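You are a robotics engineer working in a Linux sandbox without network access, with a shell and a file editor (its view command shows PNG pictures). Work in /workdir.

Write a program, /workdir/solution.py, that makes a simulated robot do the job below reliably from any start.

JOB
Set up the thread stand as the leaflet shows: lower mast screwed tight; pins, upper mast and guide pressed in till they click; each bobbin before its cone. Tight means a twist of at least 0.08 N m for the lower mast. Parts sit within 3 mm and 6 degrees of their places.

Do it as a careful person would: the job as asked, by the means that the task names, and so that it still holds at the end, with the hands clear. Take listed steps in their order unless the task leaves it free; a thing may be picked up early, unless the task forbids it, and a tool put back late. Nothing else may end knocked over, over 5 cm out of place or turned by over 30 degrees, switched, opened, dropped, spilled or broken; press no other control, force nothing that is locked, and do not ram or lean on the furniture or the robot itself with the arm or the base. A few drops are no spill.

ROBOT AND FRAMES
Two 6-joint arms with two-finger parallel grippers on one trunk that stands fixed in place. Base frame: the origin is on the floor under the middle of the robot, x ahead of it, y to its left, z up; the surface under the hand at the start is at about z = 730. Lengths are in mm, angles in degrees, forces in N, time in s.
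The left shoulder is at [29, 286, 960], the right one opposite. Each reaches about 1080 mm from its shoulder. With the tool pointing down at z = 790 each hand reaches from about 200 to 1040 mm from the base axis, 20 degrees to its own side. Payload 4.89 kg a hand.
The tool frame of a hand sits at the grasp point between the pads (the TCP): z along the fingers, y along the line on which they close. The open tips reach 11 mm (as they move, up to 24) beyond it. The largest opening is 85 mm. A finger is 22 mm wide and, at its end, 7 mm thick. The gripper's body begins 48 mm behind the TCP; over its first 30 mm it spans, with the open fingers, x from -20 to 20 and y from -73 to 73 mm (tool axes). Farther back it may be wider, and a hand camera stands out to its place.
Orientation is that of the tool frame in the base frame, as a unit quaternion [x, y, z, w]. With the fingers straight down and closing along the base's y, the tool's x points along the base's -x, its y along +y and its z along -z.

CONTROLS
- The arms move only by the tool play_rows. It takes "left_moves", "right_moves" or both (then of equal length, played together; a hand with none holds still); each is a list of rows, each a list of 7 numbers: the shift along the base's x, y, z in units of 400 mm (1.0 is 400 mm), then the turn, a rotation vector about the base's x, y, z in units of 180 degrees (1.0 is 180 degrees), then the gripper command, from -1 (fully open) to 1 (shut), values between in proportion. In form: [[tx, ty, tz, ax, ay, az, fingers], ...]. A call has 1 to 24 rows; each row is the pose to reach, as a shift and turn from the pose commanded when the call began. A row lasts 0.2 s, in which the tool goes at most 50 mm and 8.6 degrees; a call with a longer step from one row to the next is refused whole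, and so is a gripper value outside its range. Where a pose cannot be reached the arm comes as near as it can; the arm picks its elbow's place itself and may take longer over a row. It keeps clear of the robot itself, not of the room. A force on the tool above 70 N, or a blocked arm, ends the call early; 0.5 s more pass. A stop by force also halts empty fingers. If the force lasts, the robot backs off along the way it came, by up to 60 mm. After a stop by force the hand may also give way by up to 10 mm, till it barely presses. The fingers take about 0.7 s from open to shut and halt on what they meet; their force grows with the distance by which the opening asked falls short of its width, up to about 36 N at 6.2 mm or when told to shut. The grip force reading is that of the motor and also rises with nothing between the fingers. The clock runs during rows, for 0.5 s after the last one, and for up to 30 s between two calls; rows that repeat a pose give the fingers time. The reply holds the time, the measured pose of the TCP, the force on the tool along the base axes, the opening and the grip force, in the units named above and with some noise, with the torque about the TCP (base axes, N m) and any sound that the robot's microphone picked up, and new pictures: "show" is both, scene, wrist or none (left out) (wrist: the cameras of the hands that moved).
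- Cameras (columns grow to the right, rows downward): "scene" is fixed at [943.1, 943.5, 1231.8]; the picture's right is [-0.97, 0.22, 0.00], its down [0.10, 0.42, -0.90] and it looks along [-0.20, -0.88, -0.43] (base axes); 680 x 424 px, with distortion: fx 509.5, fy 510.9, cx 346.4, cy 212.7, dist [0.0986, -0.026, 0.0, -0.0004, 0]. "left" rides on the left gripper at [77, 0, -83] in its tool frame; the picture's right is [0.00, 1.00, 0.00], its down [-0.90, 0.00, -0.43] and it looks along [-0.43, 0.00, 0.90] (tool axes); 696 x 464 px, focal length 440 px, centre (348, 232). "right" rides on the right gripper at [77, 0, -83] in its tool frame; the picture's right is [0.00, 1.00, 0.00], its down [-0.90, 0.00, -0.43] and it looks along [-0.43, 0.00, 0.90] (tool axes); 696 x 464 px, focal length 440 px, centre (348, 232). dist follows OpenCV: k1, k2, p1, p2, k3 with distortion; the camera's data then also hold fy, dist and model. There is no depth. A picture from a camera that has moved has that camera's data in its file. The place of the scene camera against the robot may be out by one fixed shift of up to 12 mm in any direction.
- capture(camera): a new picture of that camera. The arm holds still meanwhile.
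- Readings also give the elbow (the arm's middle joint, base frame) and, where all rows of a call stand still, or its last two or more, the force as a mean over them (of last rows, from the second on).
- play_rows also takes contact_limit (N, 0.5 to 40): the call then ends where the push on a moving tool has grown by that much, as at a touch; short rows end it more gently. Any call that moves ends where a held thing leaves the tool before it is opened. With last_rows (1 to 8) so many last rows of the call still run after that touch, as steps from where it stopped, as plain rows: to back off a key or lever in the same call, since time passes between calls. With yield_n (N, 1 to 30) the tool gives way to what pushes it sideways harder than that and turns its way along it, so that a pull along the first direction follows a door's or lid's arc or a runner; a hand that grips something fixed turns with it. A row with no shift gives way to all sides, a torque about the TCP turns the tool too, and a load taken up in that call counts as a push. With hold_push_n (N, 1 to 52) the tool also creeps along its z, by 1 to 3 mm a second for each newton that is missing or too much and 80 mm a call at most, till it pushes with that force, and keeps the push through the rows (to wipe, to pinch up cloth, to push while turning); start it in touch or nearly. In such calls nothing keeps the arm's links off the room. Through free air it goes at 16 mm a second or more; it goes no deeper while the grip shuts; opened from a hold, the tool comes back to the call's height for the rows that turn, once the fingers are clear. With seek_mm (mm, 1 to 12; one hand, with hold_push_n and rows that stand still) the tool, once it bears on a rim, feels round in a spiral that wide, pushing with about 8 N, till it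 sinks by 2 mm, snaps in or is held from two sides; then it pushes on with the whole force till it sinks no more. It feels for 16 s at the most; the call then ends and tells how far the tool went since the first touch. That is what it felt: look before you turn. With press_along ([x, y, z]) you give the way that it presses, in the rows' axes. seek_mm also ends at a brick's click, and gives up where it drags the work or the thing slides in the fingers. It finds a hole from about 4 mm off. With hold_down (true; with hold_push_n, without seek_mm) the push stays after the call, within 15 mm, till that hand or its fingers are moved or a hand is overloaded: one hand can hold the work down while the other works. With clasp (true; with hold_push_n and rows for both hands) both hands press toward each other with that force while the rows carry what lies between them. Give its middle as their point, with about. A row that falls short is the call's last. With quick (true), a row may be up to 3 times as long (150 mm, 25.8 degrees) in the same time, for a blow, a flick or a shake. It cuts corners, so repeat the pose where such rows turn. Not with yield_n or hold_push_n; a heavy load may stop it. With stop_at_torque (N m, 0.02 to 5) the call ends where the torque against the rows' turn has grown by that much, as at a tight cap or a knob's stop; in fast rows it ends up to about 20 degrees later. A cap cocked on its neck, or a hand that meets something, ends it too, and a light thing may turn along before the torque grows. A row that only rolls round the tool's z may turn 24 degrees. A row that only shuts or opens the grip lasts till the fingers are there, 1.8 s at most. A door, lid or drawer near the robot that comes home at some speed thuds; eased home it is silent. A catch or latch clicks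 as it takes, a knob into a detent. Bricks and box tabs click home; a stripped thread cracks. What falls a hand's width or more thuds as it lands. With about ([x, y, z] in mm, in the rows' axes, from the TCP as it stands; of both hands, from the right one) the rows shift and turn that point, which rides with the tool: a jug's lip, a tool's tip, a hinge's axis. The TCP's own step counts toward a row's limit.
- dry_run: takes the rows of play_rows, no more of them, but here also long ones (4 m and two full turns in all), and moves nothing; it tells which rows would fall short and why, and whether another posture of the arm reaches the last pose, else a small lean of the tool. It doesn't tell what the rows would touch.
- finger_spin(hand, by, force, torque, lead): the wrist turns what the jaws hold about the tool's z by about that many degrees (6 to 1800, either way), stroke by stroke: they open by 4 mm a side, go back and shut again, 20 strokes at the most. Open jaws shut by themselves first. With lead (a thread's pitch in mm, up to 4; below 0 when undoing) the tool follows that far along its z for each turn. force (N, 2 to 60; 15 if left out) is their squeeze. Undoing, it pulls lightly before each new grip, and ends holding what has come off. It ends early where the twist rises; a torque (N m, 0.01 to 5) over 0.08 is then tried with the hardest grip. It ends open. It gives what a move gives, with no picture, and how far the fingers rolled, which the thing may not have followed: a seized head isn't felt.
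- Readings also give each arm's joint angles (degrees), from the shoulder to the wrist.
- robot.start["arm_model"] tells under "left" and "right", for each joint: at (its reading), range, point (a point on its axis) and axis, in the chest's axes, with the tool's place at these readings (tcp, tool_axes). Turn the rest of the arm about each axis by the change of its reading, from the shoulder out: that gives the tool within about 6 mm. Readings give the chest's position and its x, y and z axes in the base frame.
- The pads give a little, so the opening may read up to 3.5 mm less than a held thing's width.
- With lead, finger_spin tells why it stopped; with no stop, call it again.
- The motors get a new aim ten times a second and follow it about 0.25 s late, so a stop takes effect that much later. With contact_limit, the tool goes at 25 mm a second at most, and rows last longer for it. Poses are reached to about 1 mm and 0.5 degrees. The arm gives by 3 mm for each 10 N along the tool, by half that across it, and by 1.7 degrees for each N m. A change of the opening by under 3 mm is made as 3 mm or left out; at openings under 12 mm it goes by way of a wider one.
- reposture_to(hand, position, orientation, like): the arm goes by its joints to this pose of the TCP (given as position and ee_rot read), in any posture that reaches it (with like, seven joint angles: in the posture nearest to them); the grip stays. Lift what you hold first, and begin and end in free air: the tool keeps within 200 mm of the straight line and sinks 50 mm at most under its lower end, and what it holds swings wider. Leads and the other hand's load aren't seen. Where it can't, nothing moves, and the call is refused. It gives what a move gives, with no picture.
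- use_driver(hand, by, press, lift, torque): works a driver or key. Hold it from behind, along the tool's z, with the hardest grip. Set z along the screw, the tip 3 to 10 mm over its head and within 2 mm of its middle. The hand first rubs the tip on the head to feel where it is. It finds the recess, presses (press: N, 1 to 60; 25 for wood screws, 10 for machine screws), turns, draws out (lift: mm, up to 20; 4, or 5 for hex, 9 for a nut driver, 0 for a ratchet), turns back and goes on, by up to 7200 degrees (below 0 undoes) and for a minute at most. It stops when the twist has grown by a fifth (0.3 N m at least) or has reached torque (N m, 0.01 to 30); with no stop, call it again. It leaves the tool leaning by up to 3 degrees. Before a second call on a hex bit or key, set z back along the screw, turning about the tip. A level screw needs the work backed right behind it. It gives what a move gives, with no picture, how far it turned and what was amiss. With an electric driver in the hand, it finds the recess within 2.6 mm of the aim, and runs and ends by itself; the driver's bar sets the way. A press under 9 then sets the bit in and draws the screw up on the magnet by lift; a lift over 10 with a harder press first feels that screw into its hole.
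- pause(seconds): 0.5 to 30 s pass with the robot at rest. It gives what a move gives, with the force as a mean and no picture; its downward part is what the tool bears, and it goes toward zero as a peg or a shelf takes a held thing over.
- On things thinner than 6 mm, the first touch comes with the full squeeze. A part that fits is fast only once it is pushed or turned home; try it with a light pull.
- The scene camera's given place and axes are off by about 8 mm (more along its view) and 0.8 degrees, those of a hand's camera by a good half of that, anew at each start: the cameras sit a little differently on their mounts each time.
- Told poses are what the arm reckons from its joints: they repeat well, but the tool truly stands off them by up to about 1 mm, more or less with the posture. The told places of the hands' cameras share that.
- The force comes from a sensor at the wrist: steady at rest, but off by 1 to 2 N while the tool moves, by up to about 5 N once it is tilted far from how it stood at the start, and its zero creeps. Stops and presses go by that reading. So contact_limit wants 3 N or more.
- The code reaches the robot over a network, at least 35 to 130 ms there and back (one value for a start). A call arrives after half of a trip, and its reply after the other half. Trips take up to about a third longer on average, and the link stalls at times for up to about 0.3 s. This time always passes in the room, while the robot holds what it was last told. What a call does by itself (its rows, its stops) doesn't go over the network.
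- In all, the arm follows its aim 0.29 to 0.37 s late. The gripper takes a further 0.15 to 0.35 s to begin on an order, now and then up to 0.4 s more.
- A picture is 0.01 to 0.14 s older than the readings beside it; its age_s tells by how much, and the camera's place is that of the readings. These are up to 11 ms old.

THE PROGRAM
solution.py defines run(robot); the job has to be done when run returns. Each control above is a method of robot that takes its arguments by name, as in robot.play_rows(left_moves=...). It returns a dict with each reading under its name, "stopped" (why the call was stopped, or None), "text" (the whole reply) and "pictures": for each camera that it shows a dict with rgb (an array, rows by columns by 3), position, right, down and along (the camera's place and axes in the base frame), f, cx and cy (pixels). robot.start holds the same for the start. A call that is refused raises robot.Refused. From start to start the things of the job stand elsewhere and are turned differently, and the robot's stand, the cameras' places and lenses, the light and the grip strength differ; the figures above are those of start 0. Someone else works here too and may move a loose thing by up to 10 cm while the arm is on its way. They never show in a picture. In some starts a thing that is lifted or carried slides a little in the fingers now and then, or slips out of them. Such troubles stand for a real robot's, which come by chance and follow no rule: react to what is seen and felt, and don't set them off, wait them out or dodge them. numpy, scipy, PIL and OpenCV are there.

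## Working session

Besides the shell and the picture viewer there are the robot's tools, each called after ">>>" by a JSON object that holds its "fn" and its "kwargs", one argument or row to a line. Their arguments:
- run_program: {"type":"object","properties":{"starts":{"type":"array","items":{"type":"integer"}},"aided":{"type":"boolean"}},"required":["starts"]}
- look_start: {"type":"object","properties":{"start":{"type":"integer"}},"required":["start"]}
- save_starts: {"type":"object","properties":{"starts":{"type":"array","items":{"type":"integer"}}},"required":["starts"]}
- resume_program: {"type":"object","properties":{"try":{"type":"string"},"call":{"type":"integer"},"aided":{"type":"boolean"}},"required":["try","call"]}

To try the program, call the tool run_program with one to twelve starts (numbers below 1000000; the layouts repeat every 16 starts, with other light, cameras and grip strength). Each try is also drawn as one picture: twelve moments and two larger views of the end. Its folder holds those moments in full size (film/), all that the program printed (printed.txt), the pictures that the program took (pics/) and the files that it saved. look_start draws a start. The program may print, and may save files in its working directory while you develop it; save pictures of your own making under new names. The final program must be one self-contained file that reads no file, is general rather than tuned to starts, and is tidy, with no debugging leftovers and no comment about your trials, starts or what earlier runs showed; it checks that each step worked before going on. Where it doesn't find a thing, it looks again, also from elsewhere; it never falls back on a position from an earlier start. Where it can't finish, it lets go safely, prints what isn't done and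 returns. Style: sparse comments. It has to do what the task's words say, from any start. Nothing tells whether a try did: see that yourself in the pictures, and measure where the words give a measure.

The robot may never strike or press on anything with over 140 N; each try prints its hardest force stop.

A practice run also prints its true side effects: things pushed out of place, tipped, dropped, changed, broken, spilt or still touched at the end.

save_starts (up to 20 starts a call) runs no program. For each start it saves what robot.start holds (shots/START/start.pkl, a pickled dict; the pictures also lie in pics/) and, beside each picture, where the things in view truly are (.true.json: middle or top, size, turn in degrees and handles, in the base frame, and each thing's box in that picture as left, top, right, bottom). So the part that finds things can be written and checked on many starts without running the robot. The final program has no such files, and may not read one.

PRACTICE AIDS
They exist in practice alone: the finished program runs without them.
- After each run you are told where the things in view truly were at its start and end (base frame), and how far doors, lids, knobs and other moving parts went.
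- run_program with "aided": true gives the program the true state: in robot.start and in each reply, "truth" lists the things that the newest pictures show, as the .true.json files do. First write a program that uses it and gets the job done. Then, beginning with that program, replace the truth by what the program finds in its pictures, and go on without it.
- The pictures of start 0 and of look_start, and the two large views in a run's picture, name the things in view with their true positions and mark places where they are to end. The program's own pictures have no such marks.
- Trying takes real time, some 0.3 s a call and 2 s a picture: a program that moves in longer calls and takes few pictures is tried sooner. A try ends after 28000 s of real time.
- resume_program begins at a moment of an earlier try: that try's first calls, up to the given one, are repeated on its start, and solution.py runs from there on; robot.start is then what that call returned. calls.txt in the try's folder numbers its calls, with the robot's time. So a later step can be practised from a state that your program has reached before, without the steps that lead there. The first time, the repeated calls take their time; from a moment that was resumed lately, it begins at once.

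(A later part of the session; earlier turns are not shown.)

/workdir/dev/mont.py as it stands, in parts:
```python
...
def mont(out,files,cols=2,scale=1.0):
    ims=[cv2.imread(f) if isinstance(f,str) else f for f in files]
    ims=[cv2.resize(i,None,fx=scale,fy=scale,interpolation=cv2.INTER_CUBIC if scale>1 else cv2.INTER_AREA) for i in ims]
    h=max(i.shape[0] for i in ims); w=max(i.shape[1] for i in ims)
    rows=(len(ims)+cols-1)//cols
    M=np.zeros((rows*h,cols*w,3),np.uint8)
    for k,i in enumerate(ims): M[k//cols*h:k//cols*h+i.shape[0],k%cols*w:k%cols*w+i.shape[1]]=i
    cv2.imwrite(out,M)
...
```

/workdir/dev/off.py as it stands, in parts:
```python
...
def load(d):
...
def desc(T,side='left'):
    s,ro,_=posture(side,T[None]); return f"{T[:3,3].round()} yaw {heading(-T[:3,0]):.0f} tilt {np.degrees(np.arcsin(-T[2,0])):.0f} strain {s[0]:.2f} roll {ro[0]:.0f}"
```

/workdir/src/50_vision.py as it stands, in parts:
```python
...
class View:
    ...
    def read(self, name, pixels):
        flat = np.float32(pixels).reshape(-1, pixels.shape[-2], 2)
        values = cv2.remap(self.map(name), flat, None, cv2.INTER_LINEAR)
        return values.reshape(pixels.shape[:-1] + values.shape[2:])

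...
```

```bash
cd /workdir && ls -la . src dev runs && wc -l src/*.py
```

```text
.:
total 68
drwxr-xr-x  8 agent agent  4096 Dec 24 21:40 .
drwxr-xr-x 22 root  root   4096 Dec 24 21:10 ..
drwxr-xr-x  2 agent agent  4096 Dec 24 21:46 dev
drwxr-xr-x  2 agent agent  4096 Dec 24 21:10 pics
drwxr-xr-x  8 agent agent  4096 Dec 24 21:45 runs
drwxr-xr-x 34 agent agent  4096 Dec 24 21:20 shots
-rw-r--r--  1 agent agent 31906 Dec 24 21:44 solution.py
drwxr-xr-x  2 agent agent  4096 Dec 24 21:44 src
drwxr-xr-x  3 agent agent  4096 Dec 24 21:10 start0

dev:
total 56
drwxr-xr-x 2 agent agent 4096 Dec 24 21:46 .
drwxr-xr-x 8 agent agent 4096 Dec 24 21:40 ..
-rwxr-xr-x 1 agent agent  120 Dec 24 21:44 build.sh
-rw-r--r-- 1 agent agent 2372 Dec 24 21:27 cal0.py
-rw-r--r-- 1 agent agent 1034 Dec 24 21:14 e1.py
-rw-r--r-- 1 agent agent 1840 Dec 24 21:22 e2.py
-rw-r--r-- 1 agent agent 1655 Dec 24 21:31 e3.py
-rw-r--r-- 1 agent agent 4187 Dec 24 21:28 meas.py
-rw-r--r-- 1 agent agent  611 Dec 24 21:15 mont.py
-rw-r--r-- 1 agent agent  922 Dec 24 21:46 off.py
-rw-r--r-- 1 agent agent 1102 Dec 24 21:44 rec.py
-rw-r--r-- 1 agent agent 4803 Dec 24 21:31 xlib.py

runs:
total 32
drwxr-xr-x 8 agent agent 4096 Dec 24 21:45 .
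drwxr-xr-x 8 agent agent 4096 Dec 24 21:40 ..
drwxr-xr-x 4 agent agent 4096 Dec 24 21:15 002_start0
drwxr-xr-x 4 agent agent 4096 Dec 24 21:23 004_start0
drwxr-xr-x 4 agent agent 4096 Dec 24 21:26 005_start0
drwxr-xr-x 4 agent agent 4096 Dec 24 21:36 006_start0
drwxr-xr-x 4 agent agent 4096 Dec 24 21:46 007_start13
drwxr-xr-x 4 agent agent 4096 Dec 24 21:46 007_start4

src:
total 52
drwxr-xr-x 2 agent agent 4096 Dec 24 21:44 .
drwxr-xr-x 8 agent agent 4096 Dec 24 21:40 ..
-rw-r--r-- 1 agent agent 1806 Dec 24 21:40 10_geometry.py
-rw-r--r-- 1 agent agent 4812 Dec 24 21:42 20_shapes.py
-rw-r--r-- 1 agent agent 7292 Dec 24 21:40 30_arm.py
-rw-r--r-- 1 agent agent 4271 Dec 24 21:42 40_room.py
-rw-r--r-- 1 agent agent 9294 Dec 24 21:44 50_vision.py
-rw-r--r-- 1 agent agent 3329 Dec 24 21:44 60_job.py
   69 src/10_geometry.py
   98 src/20_shapes.py
  148 src/30_arm.py
   75 src/40_room.py
  181 src/50_vision.py
   67 src/60_job.py
  638 total
```

```bash
cd /workdir && cat src/10_geometry.py src/20_shapes.py src/30_arm.py
```

```text
"""Sets up the thread stand in the leaflet's order, by sight (hand cameras), touch and sound.

Lengths are in mm and angles in degrees. Poses are 4 x 4 matrices. The stand's frame lies on top of
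its base, x along the row of pins and y towards the mast. A part's frame lies at its foot, z up.
"""
import cv2
import numpy as np
from numpy.linalg import inv, norm
from scipy.spatial.transform import Rotation

X, Y, Z = np.eye(3)


def unit(v):
    return v / np.maximum(norm(v, axis=-1, keepdims=True), 1e-9)


def pose(place=(0, 0, 0), axes=np.eye(3)):
    T = np.eye(4)
    T[:3, :3], T[:3, 3] = axes, place
    return T


def shift(x=0, y=0, z=0):
    return pose((x, y, z))


def turn(axis, degrees):
    return pose(axes=Rotation.from_rotvec(np.radians(degrees) * np.asarray(axis)).as_matrix())


def moved(T, by):
    return pose(T[:3, 3] + by, T[:3, :3])


def twisted(T, twist):
    """T shifted by twist[:3] and turned about its own origin by twist[3:] (radians)."""
    return pose(T[:3, 3] + twist[:3], Rotation.from_rotvec(twist[3:]).as_matrix() @ T[:3, :3])


def twist_between(A, B):
    return np.r_[B[:3, 3] - A[:3, 3], Rotation.from_matrix(B[:3, :3] @ A[:3, :3].T).as_rotvec()]


def apply(T, points):
    return np.asarray(points, float) @ T[:3, :3].T + T[:3, 3]


def angle(a, b):
    return np.degrees(np.arctan2(norm(np.cross(a, b)), np.dot(a, b)))


def heading(v):
    return np.degrees(np.arctan2(v[1], v[0]))


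def wrap(degrees):
    return (degrees + 180) % 360 - 180


def aligned(T, axis):
    """T turned the shortest way so that its z lies along axis."""
    return twisted(T, np.r_[0, 0, 0, unit(np.cross(T[:3, 2], axis)) * np.radians(angle(T[:3, 2], axis))])


def grid(*axes):
    return np.stack(np.meshgrid(*axes, indexing="ij"), -1).reshape(-1, len(axes)).astype(float)


# ---------------------------------------------------------------- the parts

class Turned:
    """A body of revolution. profile: (radius, height) from foot to top; rims: the circles that show as edges."""
    RAY_STEPS = np.array([1, 2, 3, 5, 7, 10, 14, 19, 25, 32, 40, 50, 62, 76, 92])

    def __init__(self, profile, rims=(), place=np.eye(4)):
        self.radii, self.heights = np.array(profile, float).T
        self.rims, self.place = rims, place
        self.walls = [(a, b) for a, b in zip(profile, profile[1:]) if b[1] > a[1]]

    def hides(self, points, eye):
        ray = points[:, None] + self.RAY_STEPS[:, None] * unit(eye - points)[:, None]
        ray = apply(inv(self.place), ray)
        return np.any(norm(ray[..., :2], axis=2) < np.interp(ray[..., 2], self.heights, self.radii, 0, 0) - 0.3, 1)

    def outline(self, eye):
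        """Points on the rims and flanks as seen from eye, and the edges' directions there."""
        eye = apply(inv(self.place), eye)
        near = unit(eye * [1, 1, 0] + 1e-6 * X)
        across = np.cross(Z, near)
        points, ways = [np.zeros((0, 3))], [np.zeros((0, 3))]
        for r, z in self.rims:
            t = np.linspace(0, 2 * np.pi, int(np.clip(3 * r, 16, 40)), endpoint=False)[:, None]
            points.append(z * Z + r * (np.cos(t) * near + np.sin(t) * across))
            ways.append(np.cos(t) * across - np.sin(t) * near)
        for (r0, z0), (r1, z1) in self.walls:
            cos = (r0 + (r1 - r0) * (eye[2] - z0) / (z1 - z0)) / (eye @ near)
            count = int(min((z1 - z0) * unit(eye - z0 * Z) @ near / 2, 20))
            for side in (-1, 1) if count > 1 and abs(cos) < 0.9 else ():
                out = cos * near + side * np.sqrt(1 - cos ** 2) * across
                way = (z1 - z0) * Z + (r1 - r0) * out
                points.append(z0 * Z + r0 * out + np.linspace(0, 1, count + 2)[1:-1, None] * way)
                ways.append(np.tile(unit(way), (count, 1)))
        return apply(self.place, np.vstack(points)), np.vstack(ways) @ self.place[:3, :3].T

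    def solids(self):
        for (r0, z0), (r1, z1) in self.walls:
            cuts = np.linspace(0, 1, 1 + max(1, int(np.ceil(abs(r1 - r0) / 2.5))))
            for f0, f1 in zip(cuts, cuts[1:]):
                r = max(r0 + f0 * (r1 - r0), r0 + f1 * (r1 - r0))
                yield self.place @ shift(z=z0 + (f0 + f1) / 2 * (z1 - z0)), (r, 0, (f1 - f0) * (z1 - z0) / 2)


class Lines:
    """Flat rectangles (left, right, front, back) and circles (x, y, radius) in the plane z = 0."""

    def __init__(self, rectangles=(), circles=(), spacing=6):
        points, ways = [], []
        for x0, x1, y0, y1 in rectangles:
            for way, line in ((X, grid(np.arange(x0 + 12, x1 - 11, spacing), [y0, y1], [0])),
                              (Y, grid([x0, x1], np.arange(y0 + 12, y1 - 11, spacing), [0]))):
                points.append(line)
                ways.append(np.tile(way, (len(line), 1)))
        t = np.linspace(0, 2 * np.pi, 20, endpoint=False)[:, None]
        for x, y, r in circles:
            points.append([x, y, 0] + r * (np.cos(t) * X + np.sin(t) * Y))
            ways.append(np.cos(t) * Y - np.sin(t) * X)
        self.points, self.ways = np.vstack(points), np.vstack(ways)

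    def outline(self, eye):
        return self.points, self.ways


class Shape:
    def __init__(self, *pieces):
        self.pieces = pieces
        self.solids = [solid for piece in pieces for solid in piece.solids()]
        balls = []
        for place, (r, _, half) in self.solids:
            ring = [(0, 0)] if r < 8 else [(r - 3) * turn(Z, a)[:2, 0] for a in range(0, 360, 45)]
            for z in np.linspace(-half, half, 2 + int(half / 5)) * max(0, 1 - 3 / half):
                balls += [[*apply(place, [x, y, z]), min(r, 3)] for x, y in ring]
        self.balls = np.array(balls)

    def shown(self, points, eye):
        return ~np.any([piece.hides(points, eye) for piece in self.pieces], 0)

    def outline(self, eye):
        points, ways = map(np.vstack, zip(*(piece.outline(eye) for piece in self.pieces)))
        shown = self.shown(points, eye)
        return points[shown], ways[shown]


def box(x0, x1, y0, y1, z0, z1, frame=np.eye(4)):
    """A solid is a pose and half sizes; a half size of zero in y makes it a cylinder."""
    return frame @ shift((x0 + x1) / 2, (y0 + y1) / 2, (z0 + z1) / 2), ((x1 - x0) / 2, (y1 - y0) / 2, (z1 - z0) / 2)


ROW, STUD_Y, PEG_Y = (-80, 0, 80), 54, -52
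BASE_HEIGHT, MAT_HEIGHT, TABLE_Z = 16, 9, 730
BASE_GILDING = Lines([(-117.5, 117.5, -67.5, 67.5)], [(x, 0, 8.25) for x in ROW])
MAT_BLUE = (-422, 422, -157, 157)
STUD = Shape(Turned([(4, 0), (4, 12.5), (3.2, 13.5)], [(3.2, 13.5)]))
PEG = Shape(Turned([(2.7, 0), (2.7, 15)], [(2.2, 14.5)]))
CUP = Shape(Turned([(11, 0), (11, 19)], [(11, 19)]))


# ---------------------------------------------------------------- the robot

FINGERS_DOWN = turn(Y, 180)
CAMERA = shift(77.1, 0, -82.6) @ turn(Y, -25.4) @ turn(Z, 90)
WIDEST, PAD_HALF = 85, 11
UPPER_ARM, FOREARM, WRIST_ASIDE, WRIST_LINK, WRIST_TO_TCP = 425, 392, 134, 100, 242
SHOULDERS = {"left": np.array([60., 420, 960]), "right": np.array([60., -420, 960])}
ROW_MM, ROW_DEGREES, CALL_ROWS = 42, 8, 24


class Lost(Exception):
    """A step went wrong in a way that a fresh look may mend."""


def tool_turn(yaw, tilt):
    """Fingers down, then tilted forward (the camera sinks), then turned about the vertical."""
    return turn(Z, yaw) @ turn(Y, -tilt) @ FINGERS_DOWN


def fingertip(opening):
    """How far the tips stand beyond the TCP: they swing on 57 mm links."""
    return 24 - 57.15 * (1 - np.cos(np.arcsin(opening / 114.3 - 0.103)))


def hand_balls(opening):
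    """Balls (x, y, z, radius) in the tool frame that fill the gripper and its camera."""
    y, z = opening / 2, fingertip(opening)
    finger = np.vstack([
        grid([-11, 0, 11], [y, y + 6.5], [z], [0]),
        grid([-7.5, 0, 7.5], [y + 3.5], z - np.arange(4, 36, 6), [3.5]),
        grid([-4, 4], [y + 7], z - np.arange(15, 46, 8), [6]),
        grid([-6, 6], [y + 22], [z - 48], [10]),
        grid([-13, 0, 13], [y / 2 + 9], [z / 2 - 50], [7]),
        grid([-14, -7, 0, 7, 14], [0, 10, 20], [-54], [6]),
        grid([0], [0, 18, 36, 42 + y / 4], [-68, -88], [21]),
    ])
    trunk = grid([0], [0], [-112, -140, -175, -210], [42])
    camera = [[45, 0, -112, 14], [62, 0, -102, 14], [82, 0, -94, 32]]
    return np.vstack([finger, finger * [1, -1, 1, 1], trunk, camera])


def posture(side, poses):
    """For tool poses (n, 4, 4): how near each is to the arm's limits (1 or more: beyond them),
    the last joint's angle, and balls (n, k, 4) that fill the wrist and forearm."""
    mirror = np.array([1, 1 if side == "left" else -1, 1])
    tcp, x, z = (poses[:, :3, 3] - SHOULDERS[side]) * mirror, poses[:, :3, 0] * mirror, poses[:, :3, 2] * mirror
    wrist = tcp - WRIST_TO_TCP * z
    pan = np.arctan2(wrist[:, 1], wrist[:, 0]) + np.arcsin(np.minimum(WRIST_ASIDE / norm(wrist[:, :2], axis=1), 1))
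    out = np.c_[np.cos(pan), np.sin(pan), 0 * pan]
    aside = np.cross(Z, out)
    link = unit(np.cross(z, aside))
    end = wrist - WRIST_LINK * link + WRIST_ASIDE * aside
    ahead, span = np.sum(end * out, 1), norm(end, axis=1)
    bend = np.arccos(np.clip((span ** 2 - UPPER_ARM ** 2 - FOREARM ** 2) / (2 * UPPER_ARM * FOREARM), -1, 1))
    lift = np.arctan2(ahead, end[:, 2]) - np.arctan2(FOREARM * np.sin(bend), UPPER_ARM + FOREARM * np.cos(bend))
    roll = np.degrees(np.arctan2(np.sum(np.cross(link, x) * z, 1), -np.sum(link * x, 1)))
    strain = np.max([(span - 740) / 72, (260 - ahead) / 150, (abs(roll) - 150) / 21,
                     (abs(np.sum(z * aside, 1)) - 0.7) / 0.23, 0 * span], axis=0)
    elbow = UPPER_ARM * (np.sin(lift)[:, None] * out + np.cos(lift)[:, None] * Z)
    middles = [wrist, wrist + 30 * link, end - WRIST_ASIDE * aside, end - 65 * aside, end, end + 30 * aside]
    middles += [end + f * (elbow - end) for f in (0.2, 0.4, 0.6)]
    middles = np.stack(middles, 1) * mirror + SHOULDERS[side]
    return strain, roll, np.concatenate([middles, np.full(middles.shape[:2] + (1,), 52.)], 2)


def glide(start, goal, step, extra_turn=0):
    """Poses from start (left out) to goal, easing in and out; extra_turn sends the hand the other way round."""
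    yaw = wrap(2 * np.degrees(np.arctan2(*Rotation.from_matrix(goal[:3, :3] @ start[:3, :3].T).as_quat()[2:])))
    rest = twist_between(start, pose(goal[:3, 3], turn(Z, -yaw)[:3, :3] @ goal[:3, :3]))
    yaw += extra_turn
    rows = max(norm(rest[:3]) / step, np.hypot(yaw, np.degrees(norm(rest[3:]))) / ROW_DEGREES)
    pace = np.ones(max(1, int(np.ceil(rows)))) if rows < 2 else np.r_[0.5, np.ones(int(np.ceil(rows)) - 1), 0.5]
    poses = []
    for f in np.cumsum(pace) / pace.sum():
        T = twisted(start, f * rest)
        poses.append(twisted(T, np.r_[0, 0, 0, 0, 0, np.radians(f * yaw)]))
    return poses


class Hand:
    def __init__(self, robot, side):
        self.robot, self.side = robot, side
        self.mount = np.eye(4)      # the camera's true pose in its told one
        self.calibrated = False
        self.load = None
        self.fingers = WIDEST
        self.note(robot.start)

    def note(self, reply, aim=None):
        """Takes in a reply. The aim is kept as the pose where it was reached: it is free of noise."""
        self.reply = reply
        self.opening = reply[self.side + "_opening"]
        self.force = np.array(reply[self.side + "_ft_force"])
        self.pose = pose(reply[self.side + "_position"], Rotation.from_quat(reply[self.side + "_ee_rot"]).as_matrix())
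        if aim is not None and not reply["stopped"] and norm(aim[:3, 3] - self.pose[:3, 3]) < 2:
            self.pose = aim
        return reply

    def play(self, poses, **options):
        """Plays the poses as rows. Returns the last reply, which is the first stopped one if any."""
        for first in range(0, len(poses), CALL_ROWS):
            chunk = poses[first:first + CALL_ROWS]
            rows = [[*(twist_between(self.pose, T) / np.repeat([400, np.pi], 3)).tolist(), 1 - 2 * self.fingers / WIDEST]
                    for T in chunk]
            try:
                self.note(self.robot.play_rows(**{self.side + "_moves": rows}, **options), chunk[-1])
            except self.robot.Refused as refusal:
                raise Lost(f"a move was refused: {refusal}")
            if self.load and self.opening < self.load.width - 5:
                self.load = None
                raise Lost("it slipped out of the fingers")
            if self.reply["stopped"]:
                break
        return self.reply

    def follow(self, poses):
        """Moves through free air and lets the arm settle."""
        if self.play(poses + poses[-1:])["stopped"] or norm(self.pose[:3, 3] - poses[-1][:3, 3]) > 6:
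            raise Lost(f"the {self.side} arm fell short of its pose ({self.reply['stopped']})")

    def move(self, goal, step=15):
        self.follow(glide(self.pose, goal, step))

    def feel(self, goal, force, step=2.5):
        """Moves slowly towards goal. True if it met something on the way."""
        return bool(self.play(glide(self.pose, goal, step), contact_limit=force)["stopped"])

    def set_fingers(self, opening):
        self.fingers = float(min(opening, WIDEST))
        if opening:
            self.load = None
        self.play([self.pose])

    def balls(self, poses, opening=None, load=None):
        """Balls (n, k, 4) that fill hand, load and forearm at these poses."""
        own = hand_balls(max(self.opening, self.fingers) if opening is None else opening)
        if load is not None:
            own = np.vstack([own, load])
        middles = np.einsum("nij,kj->nki", poses[:, :3, :3], own[:, :3]) + poses[:, None, :3, 3]
        radii = np.broadcast_to(own[:, 3:], middles.shape[:2] + (1,))
        return np.concatenate([np.concatenate([middles, radii], 2), posture(self.side, poses)[2]], 1)

    def snap(self):
        view = View(self.robot.capture(camera=self.side)["pictures"][self.side], self)
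        self.pose = view.tool
        return view
```

```bash
cd /workdir && cat src/40_room.py src/50_vision.py src/60_job.py dev/rec.py dev/off.py dev/build.sh dev/mont.py
```

```text
# ---------------------------------------------------------------- keeping clear

def clearance(balls, solids):
    """For balls (n, k, 4): the least gap to the solids, one figure for each of the n."""
    gap = np.full(balls.shape[:2], 60.)
    for place, (hx, hy, hz) in solids:
        reach = np.abs(place[:3, :3]) @ [hx, hy or hx, hz] + 30
        near = np.all(np.abs(balls[..., :3] - place[:3, 3]) < reach + balls[..., 3:], 2)
        p = np.abs((balls[near, :3] - place[:3, 3]) @ place[:3, :3])
        q = p - [hx, hy, hz] if hy else np.c_[norm(p[:, :2], axis=1) - hx, p[:, 2] - hz]
        gap[near] = np.minimum(gap[near], norm(np.maximum(q, 0), axis=1) + np.minimum(q.max(1), 0) - balls[near, 3])
    return gap.min(1)


def furniture(mat):
    """The table, the robot's own mount and, once the mat is found, the mat and the leaflet behind it."""
    solids = [box(-500, 2000, -2000, 2000, TABLE_Z - 100, TABLE_Z), box(-200, 170, -590, 590, 700, 802)]
    solids += [(pose(shoulder - 40 * Z), (85, 0, 125)) for shoulder in SHOULDERS.values()]
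    if mat is not None:
        solids[0] = box(-2000, 2000, -2000, 2000, -100, -MAT_HEIGHT, mat)
        solids += [box(-430, 430, -165, 165, -20, 0, mat), box(-195, 195, 250, 400, -20, 110, mat),
                   box(-213, 213, 0, 302, -25, 2, mat @ shift(0, 171, -8) @ turn(X, 60))]
    return solids


def lifted(hand, T, height):
    """T raised to this height, and drawn in towards the shoulder if the arm could not reach it there."""
    T = moved(T, max(0, height - T[2, 3]) * Z)
    inward = unit((SHOULDERS[hand.side] - T[:3, 3]) * [1, 1, 0])
    options = np.array([moved(T, d * inward) for d in (0, 20, 40, 70, 100, 150, -40, -80)])
    return options[np.argmin(np.maximum(posture(hand.side, options)[0], 0.8))]


def route(hand, goal, solids):
    """The lowest free way to goal (up, across, down) as poses for rows."""
    load = None if hand.load is None else hand.load.balls()
    step = 30 if hand.load else ROW_MM

    def gaps(poses):
        return clearance(hand.balls(np.array(poses), load=load), solids)

    start_gap, goal_gap = gaps([hand.pose, goal])
    low = min(hand.pose[2, 3], goal[2, 3])
    for margin in (20, 8):
        for height in [0] + list(np.arange(low + 30, 1180, 35)):
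            a, b = lifted(hand, hand.pose, height), lifted(hand, goal, height)
            for extra in (0, 360, -360):
                legs = [(hand.pose, a, 0), (a, b, extra), (b, goal, 0)] if height else [(hand.pose, goal, extra)]
                fine = [np.array(glide(p, q, 12, e)) for p, q, e in legs]
                strain, roll, _ = posture(hand.side, np.concatenate([hand.pose[None]] + fine))
                if strain.max() > max(1, strain[0] + 0.02) or np.abs(np.diff(roll)).max() > 40:
                    continue
                away = norm(np.concatenate(fine)[:, None, :3, 3] - [hand.pose[:3, 3], goal[:3, 3]], axis=2)
                wanted = np.minimum(margin, np.min([start_gap - 2, goal_gap - 2] + away * 0.08, 1))
                if np.all(gaps(np.concatenate(fine)) >= wanted):
                    legs = [glide(p, q, step, e) for p, q, e in legs if norm(p - q) > 1e-6 or e]
                    return [T for leg in legs for T in leg + leg[-1:]] or [goal]
    raise Lost(f"no free way for the {hand.side} hand")


def viewpoint(hand, point, distance, solids, yaw=None, tilt=-15):
    """The best tool pose from which the camera has point in view, as near as can be to this yaw and tilt, and its cost."""
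    yaw = heading(-hand.pose[:3, 0]) if yaw is None else yaw
    options = grid(np.arange(-180, 180, 15), [-28, -15, 0, 15, 30, 45], [0.8, 1, 1.25])
    sight = apply(CAMERA, unit(np.array([0, -0.1, 1]))) - CAMERA[:3, 3]
    poses = np.array([tool_turn(yaw + dy, t) for dy, t, _ in options])
    eyes = point - distance * options[:, 2:] * (poses[:, :3, :3] @ sight)
    poses[:, :3, 3] = eyes - poses[:, :3, :3] @ CAMERA[:3, 3]
    strain = posture(hand.side, poses)[0]
    cost = abs(options[:, 0]) / 60 + abs(options[:, 1] - tilt) / 15 + 5 * abs(options[:, 2] - 1) + strain + 99 * (strain > 0.85)
    best = np.argsort(cost)[:120]
    cost = cost[best] + 99 * (clearance(hand.balls(poses[best], WIDEST), solids) < 20)
    return poses[best[np.argmin(cost)]], cost.min()


# ---------------------------------------------------------------- seeing

class View:
    def __init__(self, picture, hand=None):
        self.picture, self.hand = picture, hand
        axes = Rotation.from_matrix(np.c_[picture["right"], picture["down"], picture["along"]]).as_matrix()
        self.told = pose(picture["position"], axes)
        self.tool = self.told @ inv(CAMERA)
        self.opening = hand and hand.opening
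        self.maps = {}

    @property
    def camera(self):
        return self.told @ self.hand.mount if self.hand else self.told

    def project(self, points):
        camera, p = self.camera, self.picture
        q = (points - camera[:3, 3]) @ camera[:3, :3]
        q = np.clip(q[..., :2] / np.maximum(q[..., 2:], 1), -1.5, 1.5)
        if "dist" in p:
            r2 = np.sum(q ** 2, -1, keepdims=True)
            q = q * (1 + p["dist"][0] * r2 + p["dist"][1] * r2 ** 2)
        return q * [p["f"], p.get("fy", p["f"])] + [p["cx"], p["cy"]]

    def map(self, name):
        if name not in self.maps:
            self.maps[name] = self.unhidden(name == "around load") if name in ("open", "around load") else likeness(self, name)
        return self.maps[name]

    def read(self, name, pixels):
        flat = np.float32(pixels).reshape(-1, pixels.shape[-2], 2)
        values = cv2.remap(self.map(name), flat, None, cv2.INTER_LINEAR)
        return values.reshape(pixels.shape[:-1] + values.shape[2:])

    def unhidden(self, holding):
        """1 where the fingers don't hide the scene."""
        mask = np.zeros(self.picture["rgb"].shape[:2], np.float32)
        mask[4:-4, 4:-4] = 1
        if self.hand:
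            y, z = self.opening / 2, fingertip(self.opening)
            back = 6 if holding else -12
            for block in (grid([back, 12], [y - 0.5, y + 14], [z + 1, z - 50]),
                          grid([back, 14], [y + 6, y + 36], [z - 38, z - 60]),
                          grid([back * 1.7, 20], [y + 14], [z - 34]).tolist() + grid([back * 1.7, 20], [y / 2 + 4], [-60]).tolist()):
                for side in (-1, 1):
                    corners = self.project(apply(self.tool, np.array(block) * [1, side, 1]))
                    cv2.fillConvexPoly(mask, cv2.convexHull(np.int32(corners)), 0)
        return mask


def likeness(view, name):
    rgb = np.float32(view.picture["rgb"])
    if name == "tone":
        return cv2.GaussianBlur(np.sqrt(rgb + 4), (0, 0), 0.7)
    r, g, b = cv2.split(np.log(cv2.GaussianBlur(rgb, (0, 0), 0.8) + 12))
    if name == "blue":
        lit = np.clip((b - np.median(b) + 0.3) / 0.5, 0, 1)
        warm, cool = np.percentile((b - r)[lit > 0.5], (25, 96))
        return lit * np.clip((b - r - warm) / max(cool - warm, 0.3), 0, 1)
    if name == "gilt":
        yellow = cv2.GaussianBlur((rgb[..., 0] + rgb[..., 1]) / 2 - rgb[..., 2], (0, 0), 0.7)
        return cv2.morphologyEx(yellow, cv2.MORPH_TOPHAT, np.ones((11, 11))) / 40


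def match_edges(view, shape, T, reach, held=False):
    """Looks across each edge of the shape at pose T for the picture's edge (for the gilding: its line).
    Returns the points, the pixels a millimetre's move of each would make, the misses in pixels and the strengths."""
    camera = view.camera
    points, ways = shape.outline(apply(inv(T), camera[:3, 3]))
    points, ways = apply(T, points), ways @ T[:3, :3].T
    pixels = view.project(points)
    keep = view.read("around load" if held else "open", np.r_[pixels, [[0, 0]]])[:-1] > 0.9
    points, ways, pixels = points[keep], ways[keep], pixels[keep]
    if not len(points):
        return points, points, np.zeros(0), np.zeros(0)
    along = unit(view.project(points + 0.1 * ways) - pixels)
    across = along[:, ::-1] * [1, -1]
    offsets = np.arange(-reach - 1, reach + 1.1, 0.5)
    probes = pixels[:, None] + offsets[:, None] * across[:, None]
    if shape is BASE_GILDING:
        signal = sum(view.read("gilt", probes + d * along[:, None]) for d in (-1, 0, 1)) / 3
        signal = (signal[:, :-2] + signal[:, 1:-1] + signal[:, 2:]) / 3
    else:
        tone = sum(view.read("tone", probes + d * along[:, None]) for d in (-1, 0, 1)) / 3
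        signal = norm(tone[:, 2:] - tone[:, :-2], axis=2) / 0.6
    before, middle, after, offsets = signal[:, :-2], signal[:, 1:-1], signal[:, 2:], offsets[2:-2]
    peaks = np.where((middle >= before) & (middle > after), middle / (middle + 1), 0)
    pick = np.arange(len(points)), np.argmax(peaks * np.exp(-0.5 * (offsets / reach) ** 2), 1)
    bow = np.maximum(2 * middle[pick] - before[pick] - after[pick], 1e-6)
    miss = offsets[pick[1]] + np.clip(0.25 * (after[pick] - before[pick]) / bow, -0.25, 0.25)
    pull = np.stack([np.sum((view.project(points + 0.1 * d) - pixels) * across, 1) for d in (X, Y, Z)], 1) / 0.1
    return points, pull, miss, np.minimum(2 * peaks[pick], 1)


def fit(shape, T, views, leeway, reaches=(5, 4, 3, 2, 2), held=False, hand=None):
    """Draws the shape from pose T onto the views' edges. leeway: how far it may be off along and about x, y, z
    (of the tool if held, else of the base frame). With a hand, its camera's mount is fitted too.
    Returns the pose and the share of its edges that the pictures bear out."""
    frame = views[0].tool[:3, :3] if held else np.eye(3)
    spread = np.r_[leeway[:3], np.radians(leeway[3:])]
    prior = np.zeros((12, 12))
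    prior[:6, :6] = np.kron(np.eye(2), frame.T) / spread[:, None]
    prior[6:, 6:] = np.diag(np.repeat([1 / 5, 1 / 0.01] if hand else [1e4, 1e4], 3))
    start, support = T, 0
    for reach in reaches:
        rows, misses, strengths = [], [], []
        for view in views:
            points, pull, miss, strength = match_edges(view, shape, T, reach, held)
            axes, eye = view.camera[:3, :3], view.camera[:3, 3]
            rows.append(np.c_[pull, np.cross(points - T[:3, 3], pull), -pull @ axes, -np.cross(points - eye, pull) @ axes])
            misses.append(miss)
            strengths.append(strength)
        rows, misses, strengths = np.vstack(rows), np.concatenate(misses), np.concatenate(strengths)
        if len(rows) < 12:
            return T, 0
        back = prior @ np.r_[twist_between(T, start), twist_between(hand.mount, np.eye(4)) if hand else np.zeros(6)]
        step = np.zeros(12)
        for slack in (reach, reach / 2, reach / 4, reach / 4):
            weights = strengths / (1 + ((misses - rows @ step) / slack) ** 2) / 2
            step = np.linalg.solve(rows.T * weights @ rows + prior.T @ prior, rows.T * weights @ misses + prior.T @ back)
        T = twisted(T, step[:6])
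        if hand:
            hand.mount = hand.mount @ twisted(np.eye(4), step[6:])
        support = np.mean(strengths * np.exp(-0.5 * (misses - rows @ step) ** 2))
    return T, support


def plan_view(views, name, frame, half, cell):
    """The mean of a map over the views, drawn on the plane z = 0 of frame; rows run along its y. Also the count."""
    xs, ys = (np.arange(-h, h + cell / 2, cell) for h in half)
    points = apply(frame, grid(ys, xs, [0])[:, [1, 0, 2]].reshape(len(ys), len(xs), 3))
    total, count = 0, 0
    for view in views:
        pixels = view.project(points)
        seen = view.read("open", pixels)
        total, count = total + seen * view.read(name, pixels), count + seen
    return np.float32(total / np.maximum(count, 1e-3)), count


def match_plan(plan, frame, cell, draw, size, yaws):
    """Slides and turns a pattern over a plan view. draw(x, y) gives the pattern. Returns the best pose and its match."""
    steps = np.arange(-(size // cell), size // cell + 1) * cell
    x, y = np.meshgrid(steps, steps)
    best = (-np.inf, None)
    for yaw in yaws:
        c, s = turn(Z, yaw)[:2, 0]
        match = cv2.filter2D(plan, -1, np.float32(draw(c * x + s * y, c * y - s * x)), borderType=cv2.BORDER_CONSTANT)
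        _, top, _, spot = cv2.minMaxLoc(match)
        if top > best[0]:
            best = top, frame @ shift(*(np.array(spot) - (np.array(plan.shape[::-1]) - 1) / 2) * cell) @ turn(Z, yaw)
    return best[1], best[0]


def facing_robot(T):
    """T or T turned half round, whichever has its y point away from the robot."""
    return T if T[:2, 1] @ T[:2, 3] > 0 else T @ turn(Z, 180)


def find_mat(views):
    def draw(x, y):
        beyond = np.maximum(abs(x) - MAT_BLUE[1], abs(y) - MAT_BLUE[3])
        return (beyond < 0) / np.sum(beyond < 0) - (beyond > 0) * (beyond < 40) / np.sum((beyond > 0) * (beyond < 40))

    frame = shift(630, 0, TABLE_Z + MAT_HEIGHT)
    blue, count = plan_view(views, "blue", frame, (560, 1100), 10)
    mat, match = match_plan(np.where(count > 0.5, blue - 0.3, 0), frame, 10, draw, 540, range(0, 180, 2))
    return facing_robot(mat), match


def find_base(view, near):
    def draw(x, y):
        off = np.min([abs(np.maximum(abs(x) - 117.5, abs(y) - 67.5))] + [abs(np.hypot(x - u, y) - 8.25) for u in ROW], 0)
        line, halo = np.exp(-(off / 2.5) ** 2), np.exp(-(off / 9) ** 2)
        return line / line.sum() - halo / halo.sum()

    frame = moved(near, (TABLE_Z + MAT_HEIGHT + BASE_HEIGHT - near[2, 3]) * Z)
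    gilt = np.minimum(plan_view([view], "gilt", frame, (330, 250), 2)[0], 0.7)
    base = match_plan(gilt, frame, 2, draw, 150, np.arange(-90, 90, 2))[0]
    return fit(BASE_GILDING, base, [view], (10, 10, 10, 1, 1, 3), (8, 6, 4, 3, 2))


# ---------------------------------------------------------------- the job

class Job:
    def __init__(self, robot):
        self.robot = robot
        self.hands = [Hand(robot, side) for side in SHOULDERS]
        self.mat = self.stand = None
        self.views = []

    def solids(self, hand=None):
        solids = furniture(self.mat)
        if self.stand is not None:
            solids.append(box(-123, 123, -73, 73, -BASE_HEIGHT, 0, self.stand))
        if self.mat is not None:
            solids.append(box(-450, 450, -190, 280, 0, 130, self.mat))
        for other in self.hands:
            if other is not hand:
                solids += [(pose(ball[:3]), (ball[3] + 15, 0, ball[3] + 15)) for ball in other.balls(other.pose[None])[0] if ball[3] > 20]
        return solids

    def travel(self, hand, goal):
        hand.follow(route(hand, goal, self.solids(hand)))

    def look(self, hand, point, distance, **wishes):
        goal, cost = viewpoint(hand, point, distance, self.solids(hand), **wishes)
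        if cost > 90:
            raise Lost(f"the {hand.side} hand has no view of {point.round()}")
        self.travel(hand, goal)
        return hand.snap()

    def park(self, hand):
        """Draws the hand in and swings it outwards until it is well away from the mat."""
        side = 1 if hand.side == "left" else -1
        for swing in range(-15, 76, 15):
            goal = shift(*SHOULDERS[hand.side]) @ turn(Z, side * swing) @ shift(400, 0, 170) @ FINGERS_DOWN
            x, y, _ = apply(inv(self.mat), goal[:3, 3])
            if np.hypot(max(abs(x) - 450, 0), max(abs(y - 50) - 230, 0)) > 330:
                break
        if norm(goal[:3, 3] - hand.pose[:3, 3]) > 20:
            self.travel(hand, goal)

    def calibrate(self, hand):
        """Finds how the camera truly sits on the hand, from views of the base's gilding from all round."""
        middle, views = self.stand[:3, 3], []
        outward = heading(middle - SHOULDERS[hand.side])
        for yaw, tilt, distance in ((0, -28, 330), (0, 30, 300), (70, -15, 300), (140, 15, 280), (-70, -15, 300), (-140, 15, 280)):
            views.append(self.look(hand, middle, distance, yaw=outward + yaw, tilt=tilt))
        self.stand, support = fit(BASE_GILDING, self.stand, views, (10, 10, 5, 0.05, 0.05, 2), (16, 12, 8, 5, 3, 2, 2), hand=hand)
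        print('calib', hand.side, support, twist_between(np.eye(4), hand.mount).round(4), self.stand[:3, 3].round(2), heading(self.stand[:3, 0]))
        hand.calibrated = True
        return views

    def get_bearings(self):
        views = [View(picture, {h.side: h for h in self.hands}.get(name)) for name, picture in self.robot.start["pictures"].items()]
        self.mat = find_mat(views)[0]
        hand, other = sorted(self.hands, key=lambda h: norm(SHOULDERS[h.side] - self.mat[:3, 3]))
        self.park(other)
        view = self.look(hand, self.mat[:3, 3], 450)
        self.stand, support = find_base(view, self.mat)
        print('base', support)
        self.views = self.calibrate(hand)
        for x, y in ((-330, -60), (-330, 130), (-110, 110), (110, 110), (330, 130), (330, -60), (110, -60), (-110, -60)):
            self.views.append(self.look(hand, apply(self.mat, [x, y, 0]), 390, yaw=heading(self.mat[:3, 1]), tilt=-28))


def run(robot):
    Job(robot).get_bearings()


# ---- dev tail: records calls
import pickle as _pk, time as _time
class _Rec:
    def __init__(s,r): s._r=r; s.start=r.start; s.Refused=r.Refused; s.log=[]
    def __getattr__(s,n):
        f=getattr(s._r,n)
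        def g(**k):
            out=f(**k); s.log.append((n,k,out)); return out
        return g
_run=run
_snap=Hand.snap
_VIEWS=[]
def _snap2(self):
    before=self.pose; v=_snap(self); _VIEWS.append(dict(call=len(self.robot.log),side=self.side,picture=v.picture,opening=v.opening,aim=before,truth=self.robot.log[-1][2].get('truth'))); v.n=len(_VIEWS)-1; return v
Hand.snap=_snap2
_JOB=[]
_init=Job.__init__
def _init2(self,r): _JOB.append(self); _init(self,r)
Job.__init__=_init2
def run(robot):
    r=_Rec(robot); t=_time.time()
    try: _run(r)
    finally:
        j=_JOB[0]
        log=[(n,k,{a:b for a,b in o.items() if a!='pictures'}) for n,k,o in r.log]
        _pk.dump(dict(views=_VIEWS,log=log,start=robot.start,mounts={h.side:h.mount for h in j.hands},mat=j.mat,stand=j.stand),open('rec.pkl','wb'))
        print('real %.0f s, cpu %.0f s'%(_time.time()-t,_time.process_time()))
import sys,glob,pickle,json,os,time
sys.path.insert(0,'/workdir/dev')
from mont import mont
exec(compile(''.join(open(f).read() for f in sorted(glob.glob('/workdir/src/*.py'))),'sol','exec'))
np.set_printoptions(precision=2,suppress=True,linewidth=170)
class Rb: pass
def load(d):
    r=pickle.load(open(d+'/rec.pkl','rb')); rb=Rb(); rb.start=r['start']; j=Job(rb); j.mat=r['mat']; j.stand=r['stand']; H={h.side:h for h in j.hands}
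    for h in j.hands: h.mount=r['mounts'][h.side]
    V=[]
    for v in r['views']:
        H[v['side']].opening=v['opening']; w=View(v['picture'],H[v['side']]); w.rec=v; V.append(w)
    last=[o for n,k,o in r['log'] if 'left_position' in o][-1]
    for h in j.hands: h.note(last)
    return j,V,r
def desc(T,side='left'):
    s,ro,_=posture(side,T[None]); return f"{T[:3,3].round()} yaw {heading(-T[:3,0]):.0f} tilt {np.degrees(np.arcsin(-T[2,0])):.0f} strain {s[0]:.2f} roll {ro[0]:.0f}"
#!/bin/bash
cd /workdir; cat src/*.py "$@" > solution.py; python3 -c "import ast;ast.parse(open('solution.py').read())"
import sys,cv2,numpy as np
def mont(out,files,cols=2,scale=1.0):
    ims=[cv2.imread(f) if isinstance(f,str) else f for f in files]
    ims=[cv2.resize(i,None,fx=scale,fy=scale,interpolation=cv2.INTER_CUBIC if scale>1 else cv2.INTER_AREA) for i in ims]
    h=max(i.shape[0] for i in ims); w=max(i.shape[1] for i in ims)
    rows=(len(ims)+cols-1)//cols
    M=np.zeros((rows*h,cols*w,3),np.uint8)
    for k,i in enumerate(ims): M[k//cols*h:k//cols*h+i.shape[0],k%cols*w:k%cols*w+i.shape[1]]=i
    cv2.imwrite(out,M)
if __name__=='__main__':
    mont(sys.argv[1],sys.argv[4:],int(sys.argv[2]),float(sys.argv[3]))
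```

```bash
cd /workdir && cat > /tmp/a.py <<'E'
exec(open('/workdir/dev/off.py').read())
j,V,r=load('runs/007_start4')
print(len(V))
for v in V: print(desc(v.tool))
mont('/tmp/m.png',[v.picture['rgb'][...,::-1] for v in V[7:15]],2,1.0)
E
python3 /tmp/a.py; ls shots/4 shots/4/pics; cat shots/4/pics/000_scene.true.json | head -c 1500
```

```text
15
[ 427.  590. 1088.] yaw -0 tilt -15 strain 0.00 roll -38
[438. 640. 973.] yaw 30 tilt -28 strain 0.00 roll -13
[287. 685. 918.] yaw -45 tilt 30 strain 0.00 roll -138
[367. 628. 956.] yaw 100 tilt -15 strain 0.00 roll 37
[435. 589. 926.] yaw 170 tilt 15 strain 0.00 roll 135
[395. 581. 957.] yaw -40 tilt -15 strain 0.00 roll -76
[360. 664. 927.] yaw -80 tilt 15 strain 0.00 roll -146
[ 425.  921. 1015.] yaw 2 tilt -28 strain 0.00 roll -52
[ 604.  883. 1015.] yaw -28 tilt -28 strain 0.00 roll -68
[ 601.  707. 1016.] yaw 2 tilt -28 strain 0.00 roll -30
[ 610.  487. 1016.] yaw 2 tilt -28 strain 0.00 roll -14
[ 637.  268. 1016.] yaw 2 tilt -28 strain 0.00 roll 3
[ 447.  262. 1016.] yaw 2 tilt -28 strain 0.00 roll 4
[ 440.  481. 1016.] yaw 2 tilt -28 strain 0.00 roll -19
[ 432.  701. 1016.] yaw 2 tilt -28 strain 0.00 roll -39
shots/4:
pics
start.pkl

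shots/4/pics:
000_left.json
000_left.png
000_left.true.json
000_right.json
000_right.png
000_right.true.json
000_scene.json
000_scene.png
000_scene.true.json
{"time_s": 0.0, "things": [{"name": "stand base", "centre": [375.0, 600.0, 754.0], "size": [246.0, 146.0, 31.0], "yaw": -90.0, "tilt": 0, "foot_top_z": [739.0, 770.0], "box": [313, 230, 401, 265]}, {"name": "cone holder", "centre": [350.0, 782.0, 759.0], "size": [48.0, 48.0, 40.0], "yaw": -90.0, "tilt": 0, "foot_top_z": [739.0, 779.0], "box": [319, 252, 338, 270]}, {"name": "red thread cone", "centre": [655.0, 318.0, 777.0], "size": [54.0, 54.0, 95.0], "yaw": -55.0, "tilt": 0, "foot_top_z": [730.0, 825.0], "box": [334, 191, 345, 218]}, {"name": "spool cap", "centre": [261.0, 694.0, 749.0], "size": [27.0, 28.0, 21.0], "yaw": 151.0, "tilt": 0, "foot_top_z": [739.0, 760.0], "box": [369, 257, 380, 266]}, {"name": "red wound bobbin", "centre": [544.0, 519.0, 745.0], "size": [20.0, 21.0, 12.0], "yaw": -162.0, "tilt": 0, "foot_top_z": [739.0, 751.0], "box": [326, 229, 332, 233]}, {"name": "cone holder", "centre": [285.0, 932.0, 759.0], "size": [48.0, 48.0, 40.0], "yaw": -19.0, "tilt": 0, "foot_top_z": [739.0, 779.0], "box": [303, 273, 323, 294]}, {"name": "cream thread cone", "centre": [407.0, 936.0, 786.0], "size": [54.0, 54.0, 95.0], "yaw": 161.0, "tilt": 0, "foot_top_z": [739.0, 834.0], "box": [262, 243, 284, 283]}, {"name": "spool cap", "centre": [572.0, 259.0, 746.0], "size": [27.0, 28.0, 21.0], "yaw": 104.0, "tilt": 38, "foot_top_z": [727.0, 766.0], "box": [362, 210, 368, 217]}, {"name": "cream wound bobbin", "centre": [477.0, 473.0, 745.0], "size": [20.0, 21.0, 12.0], "yaw": 
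```

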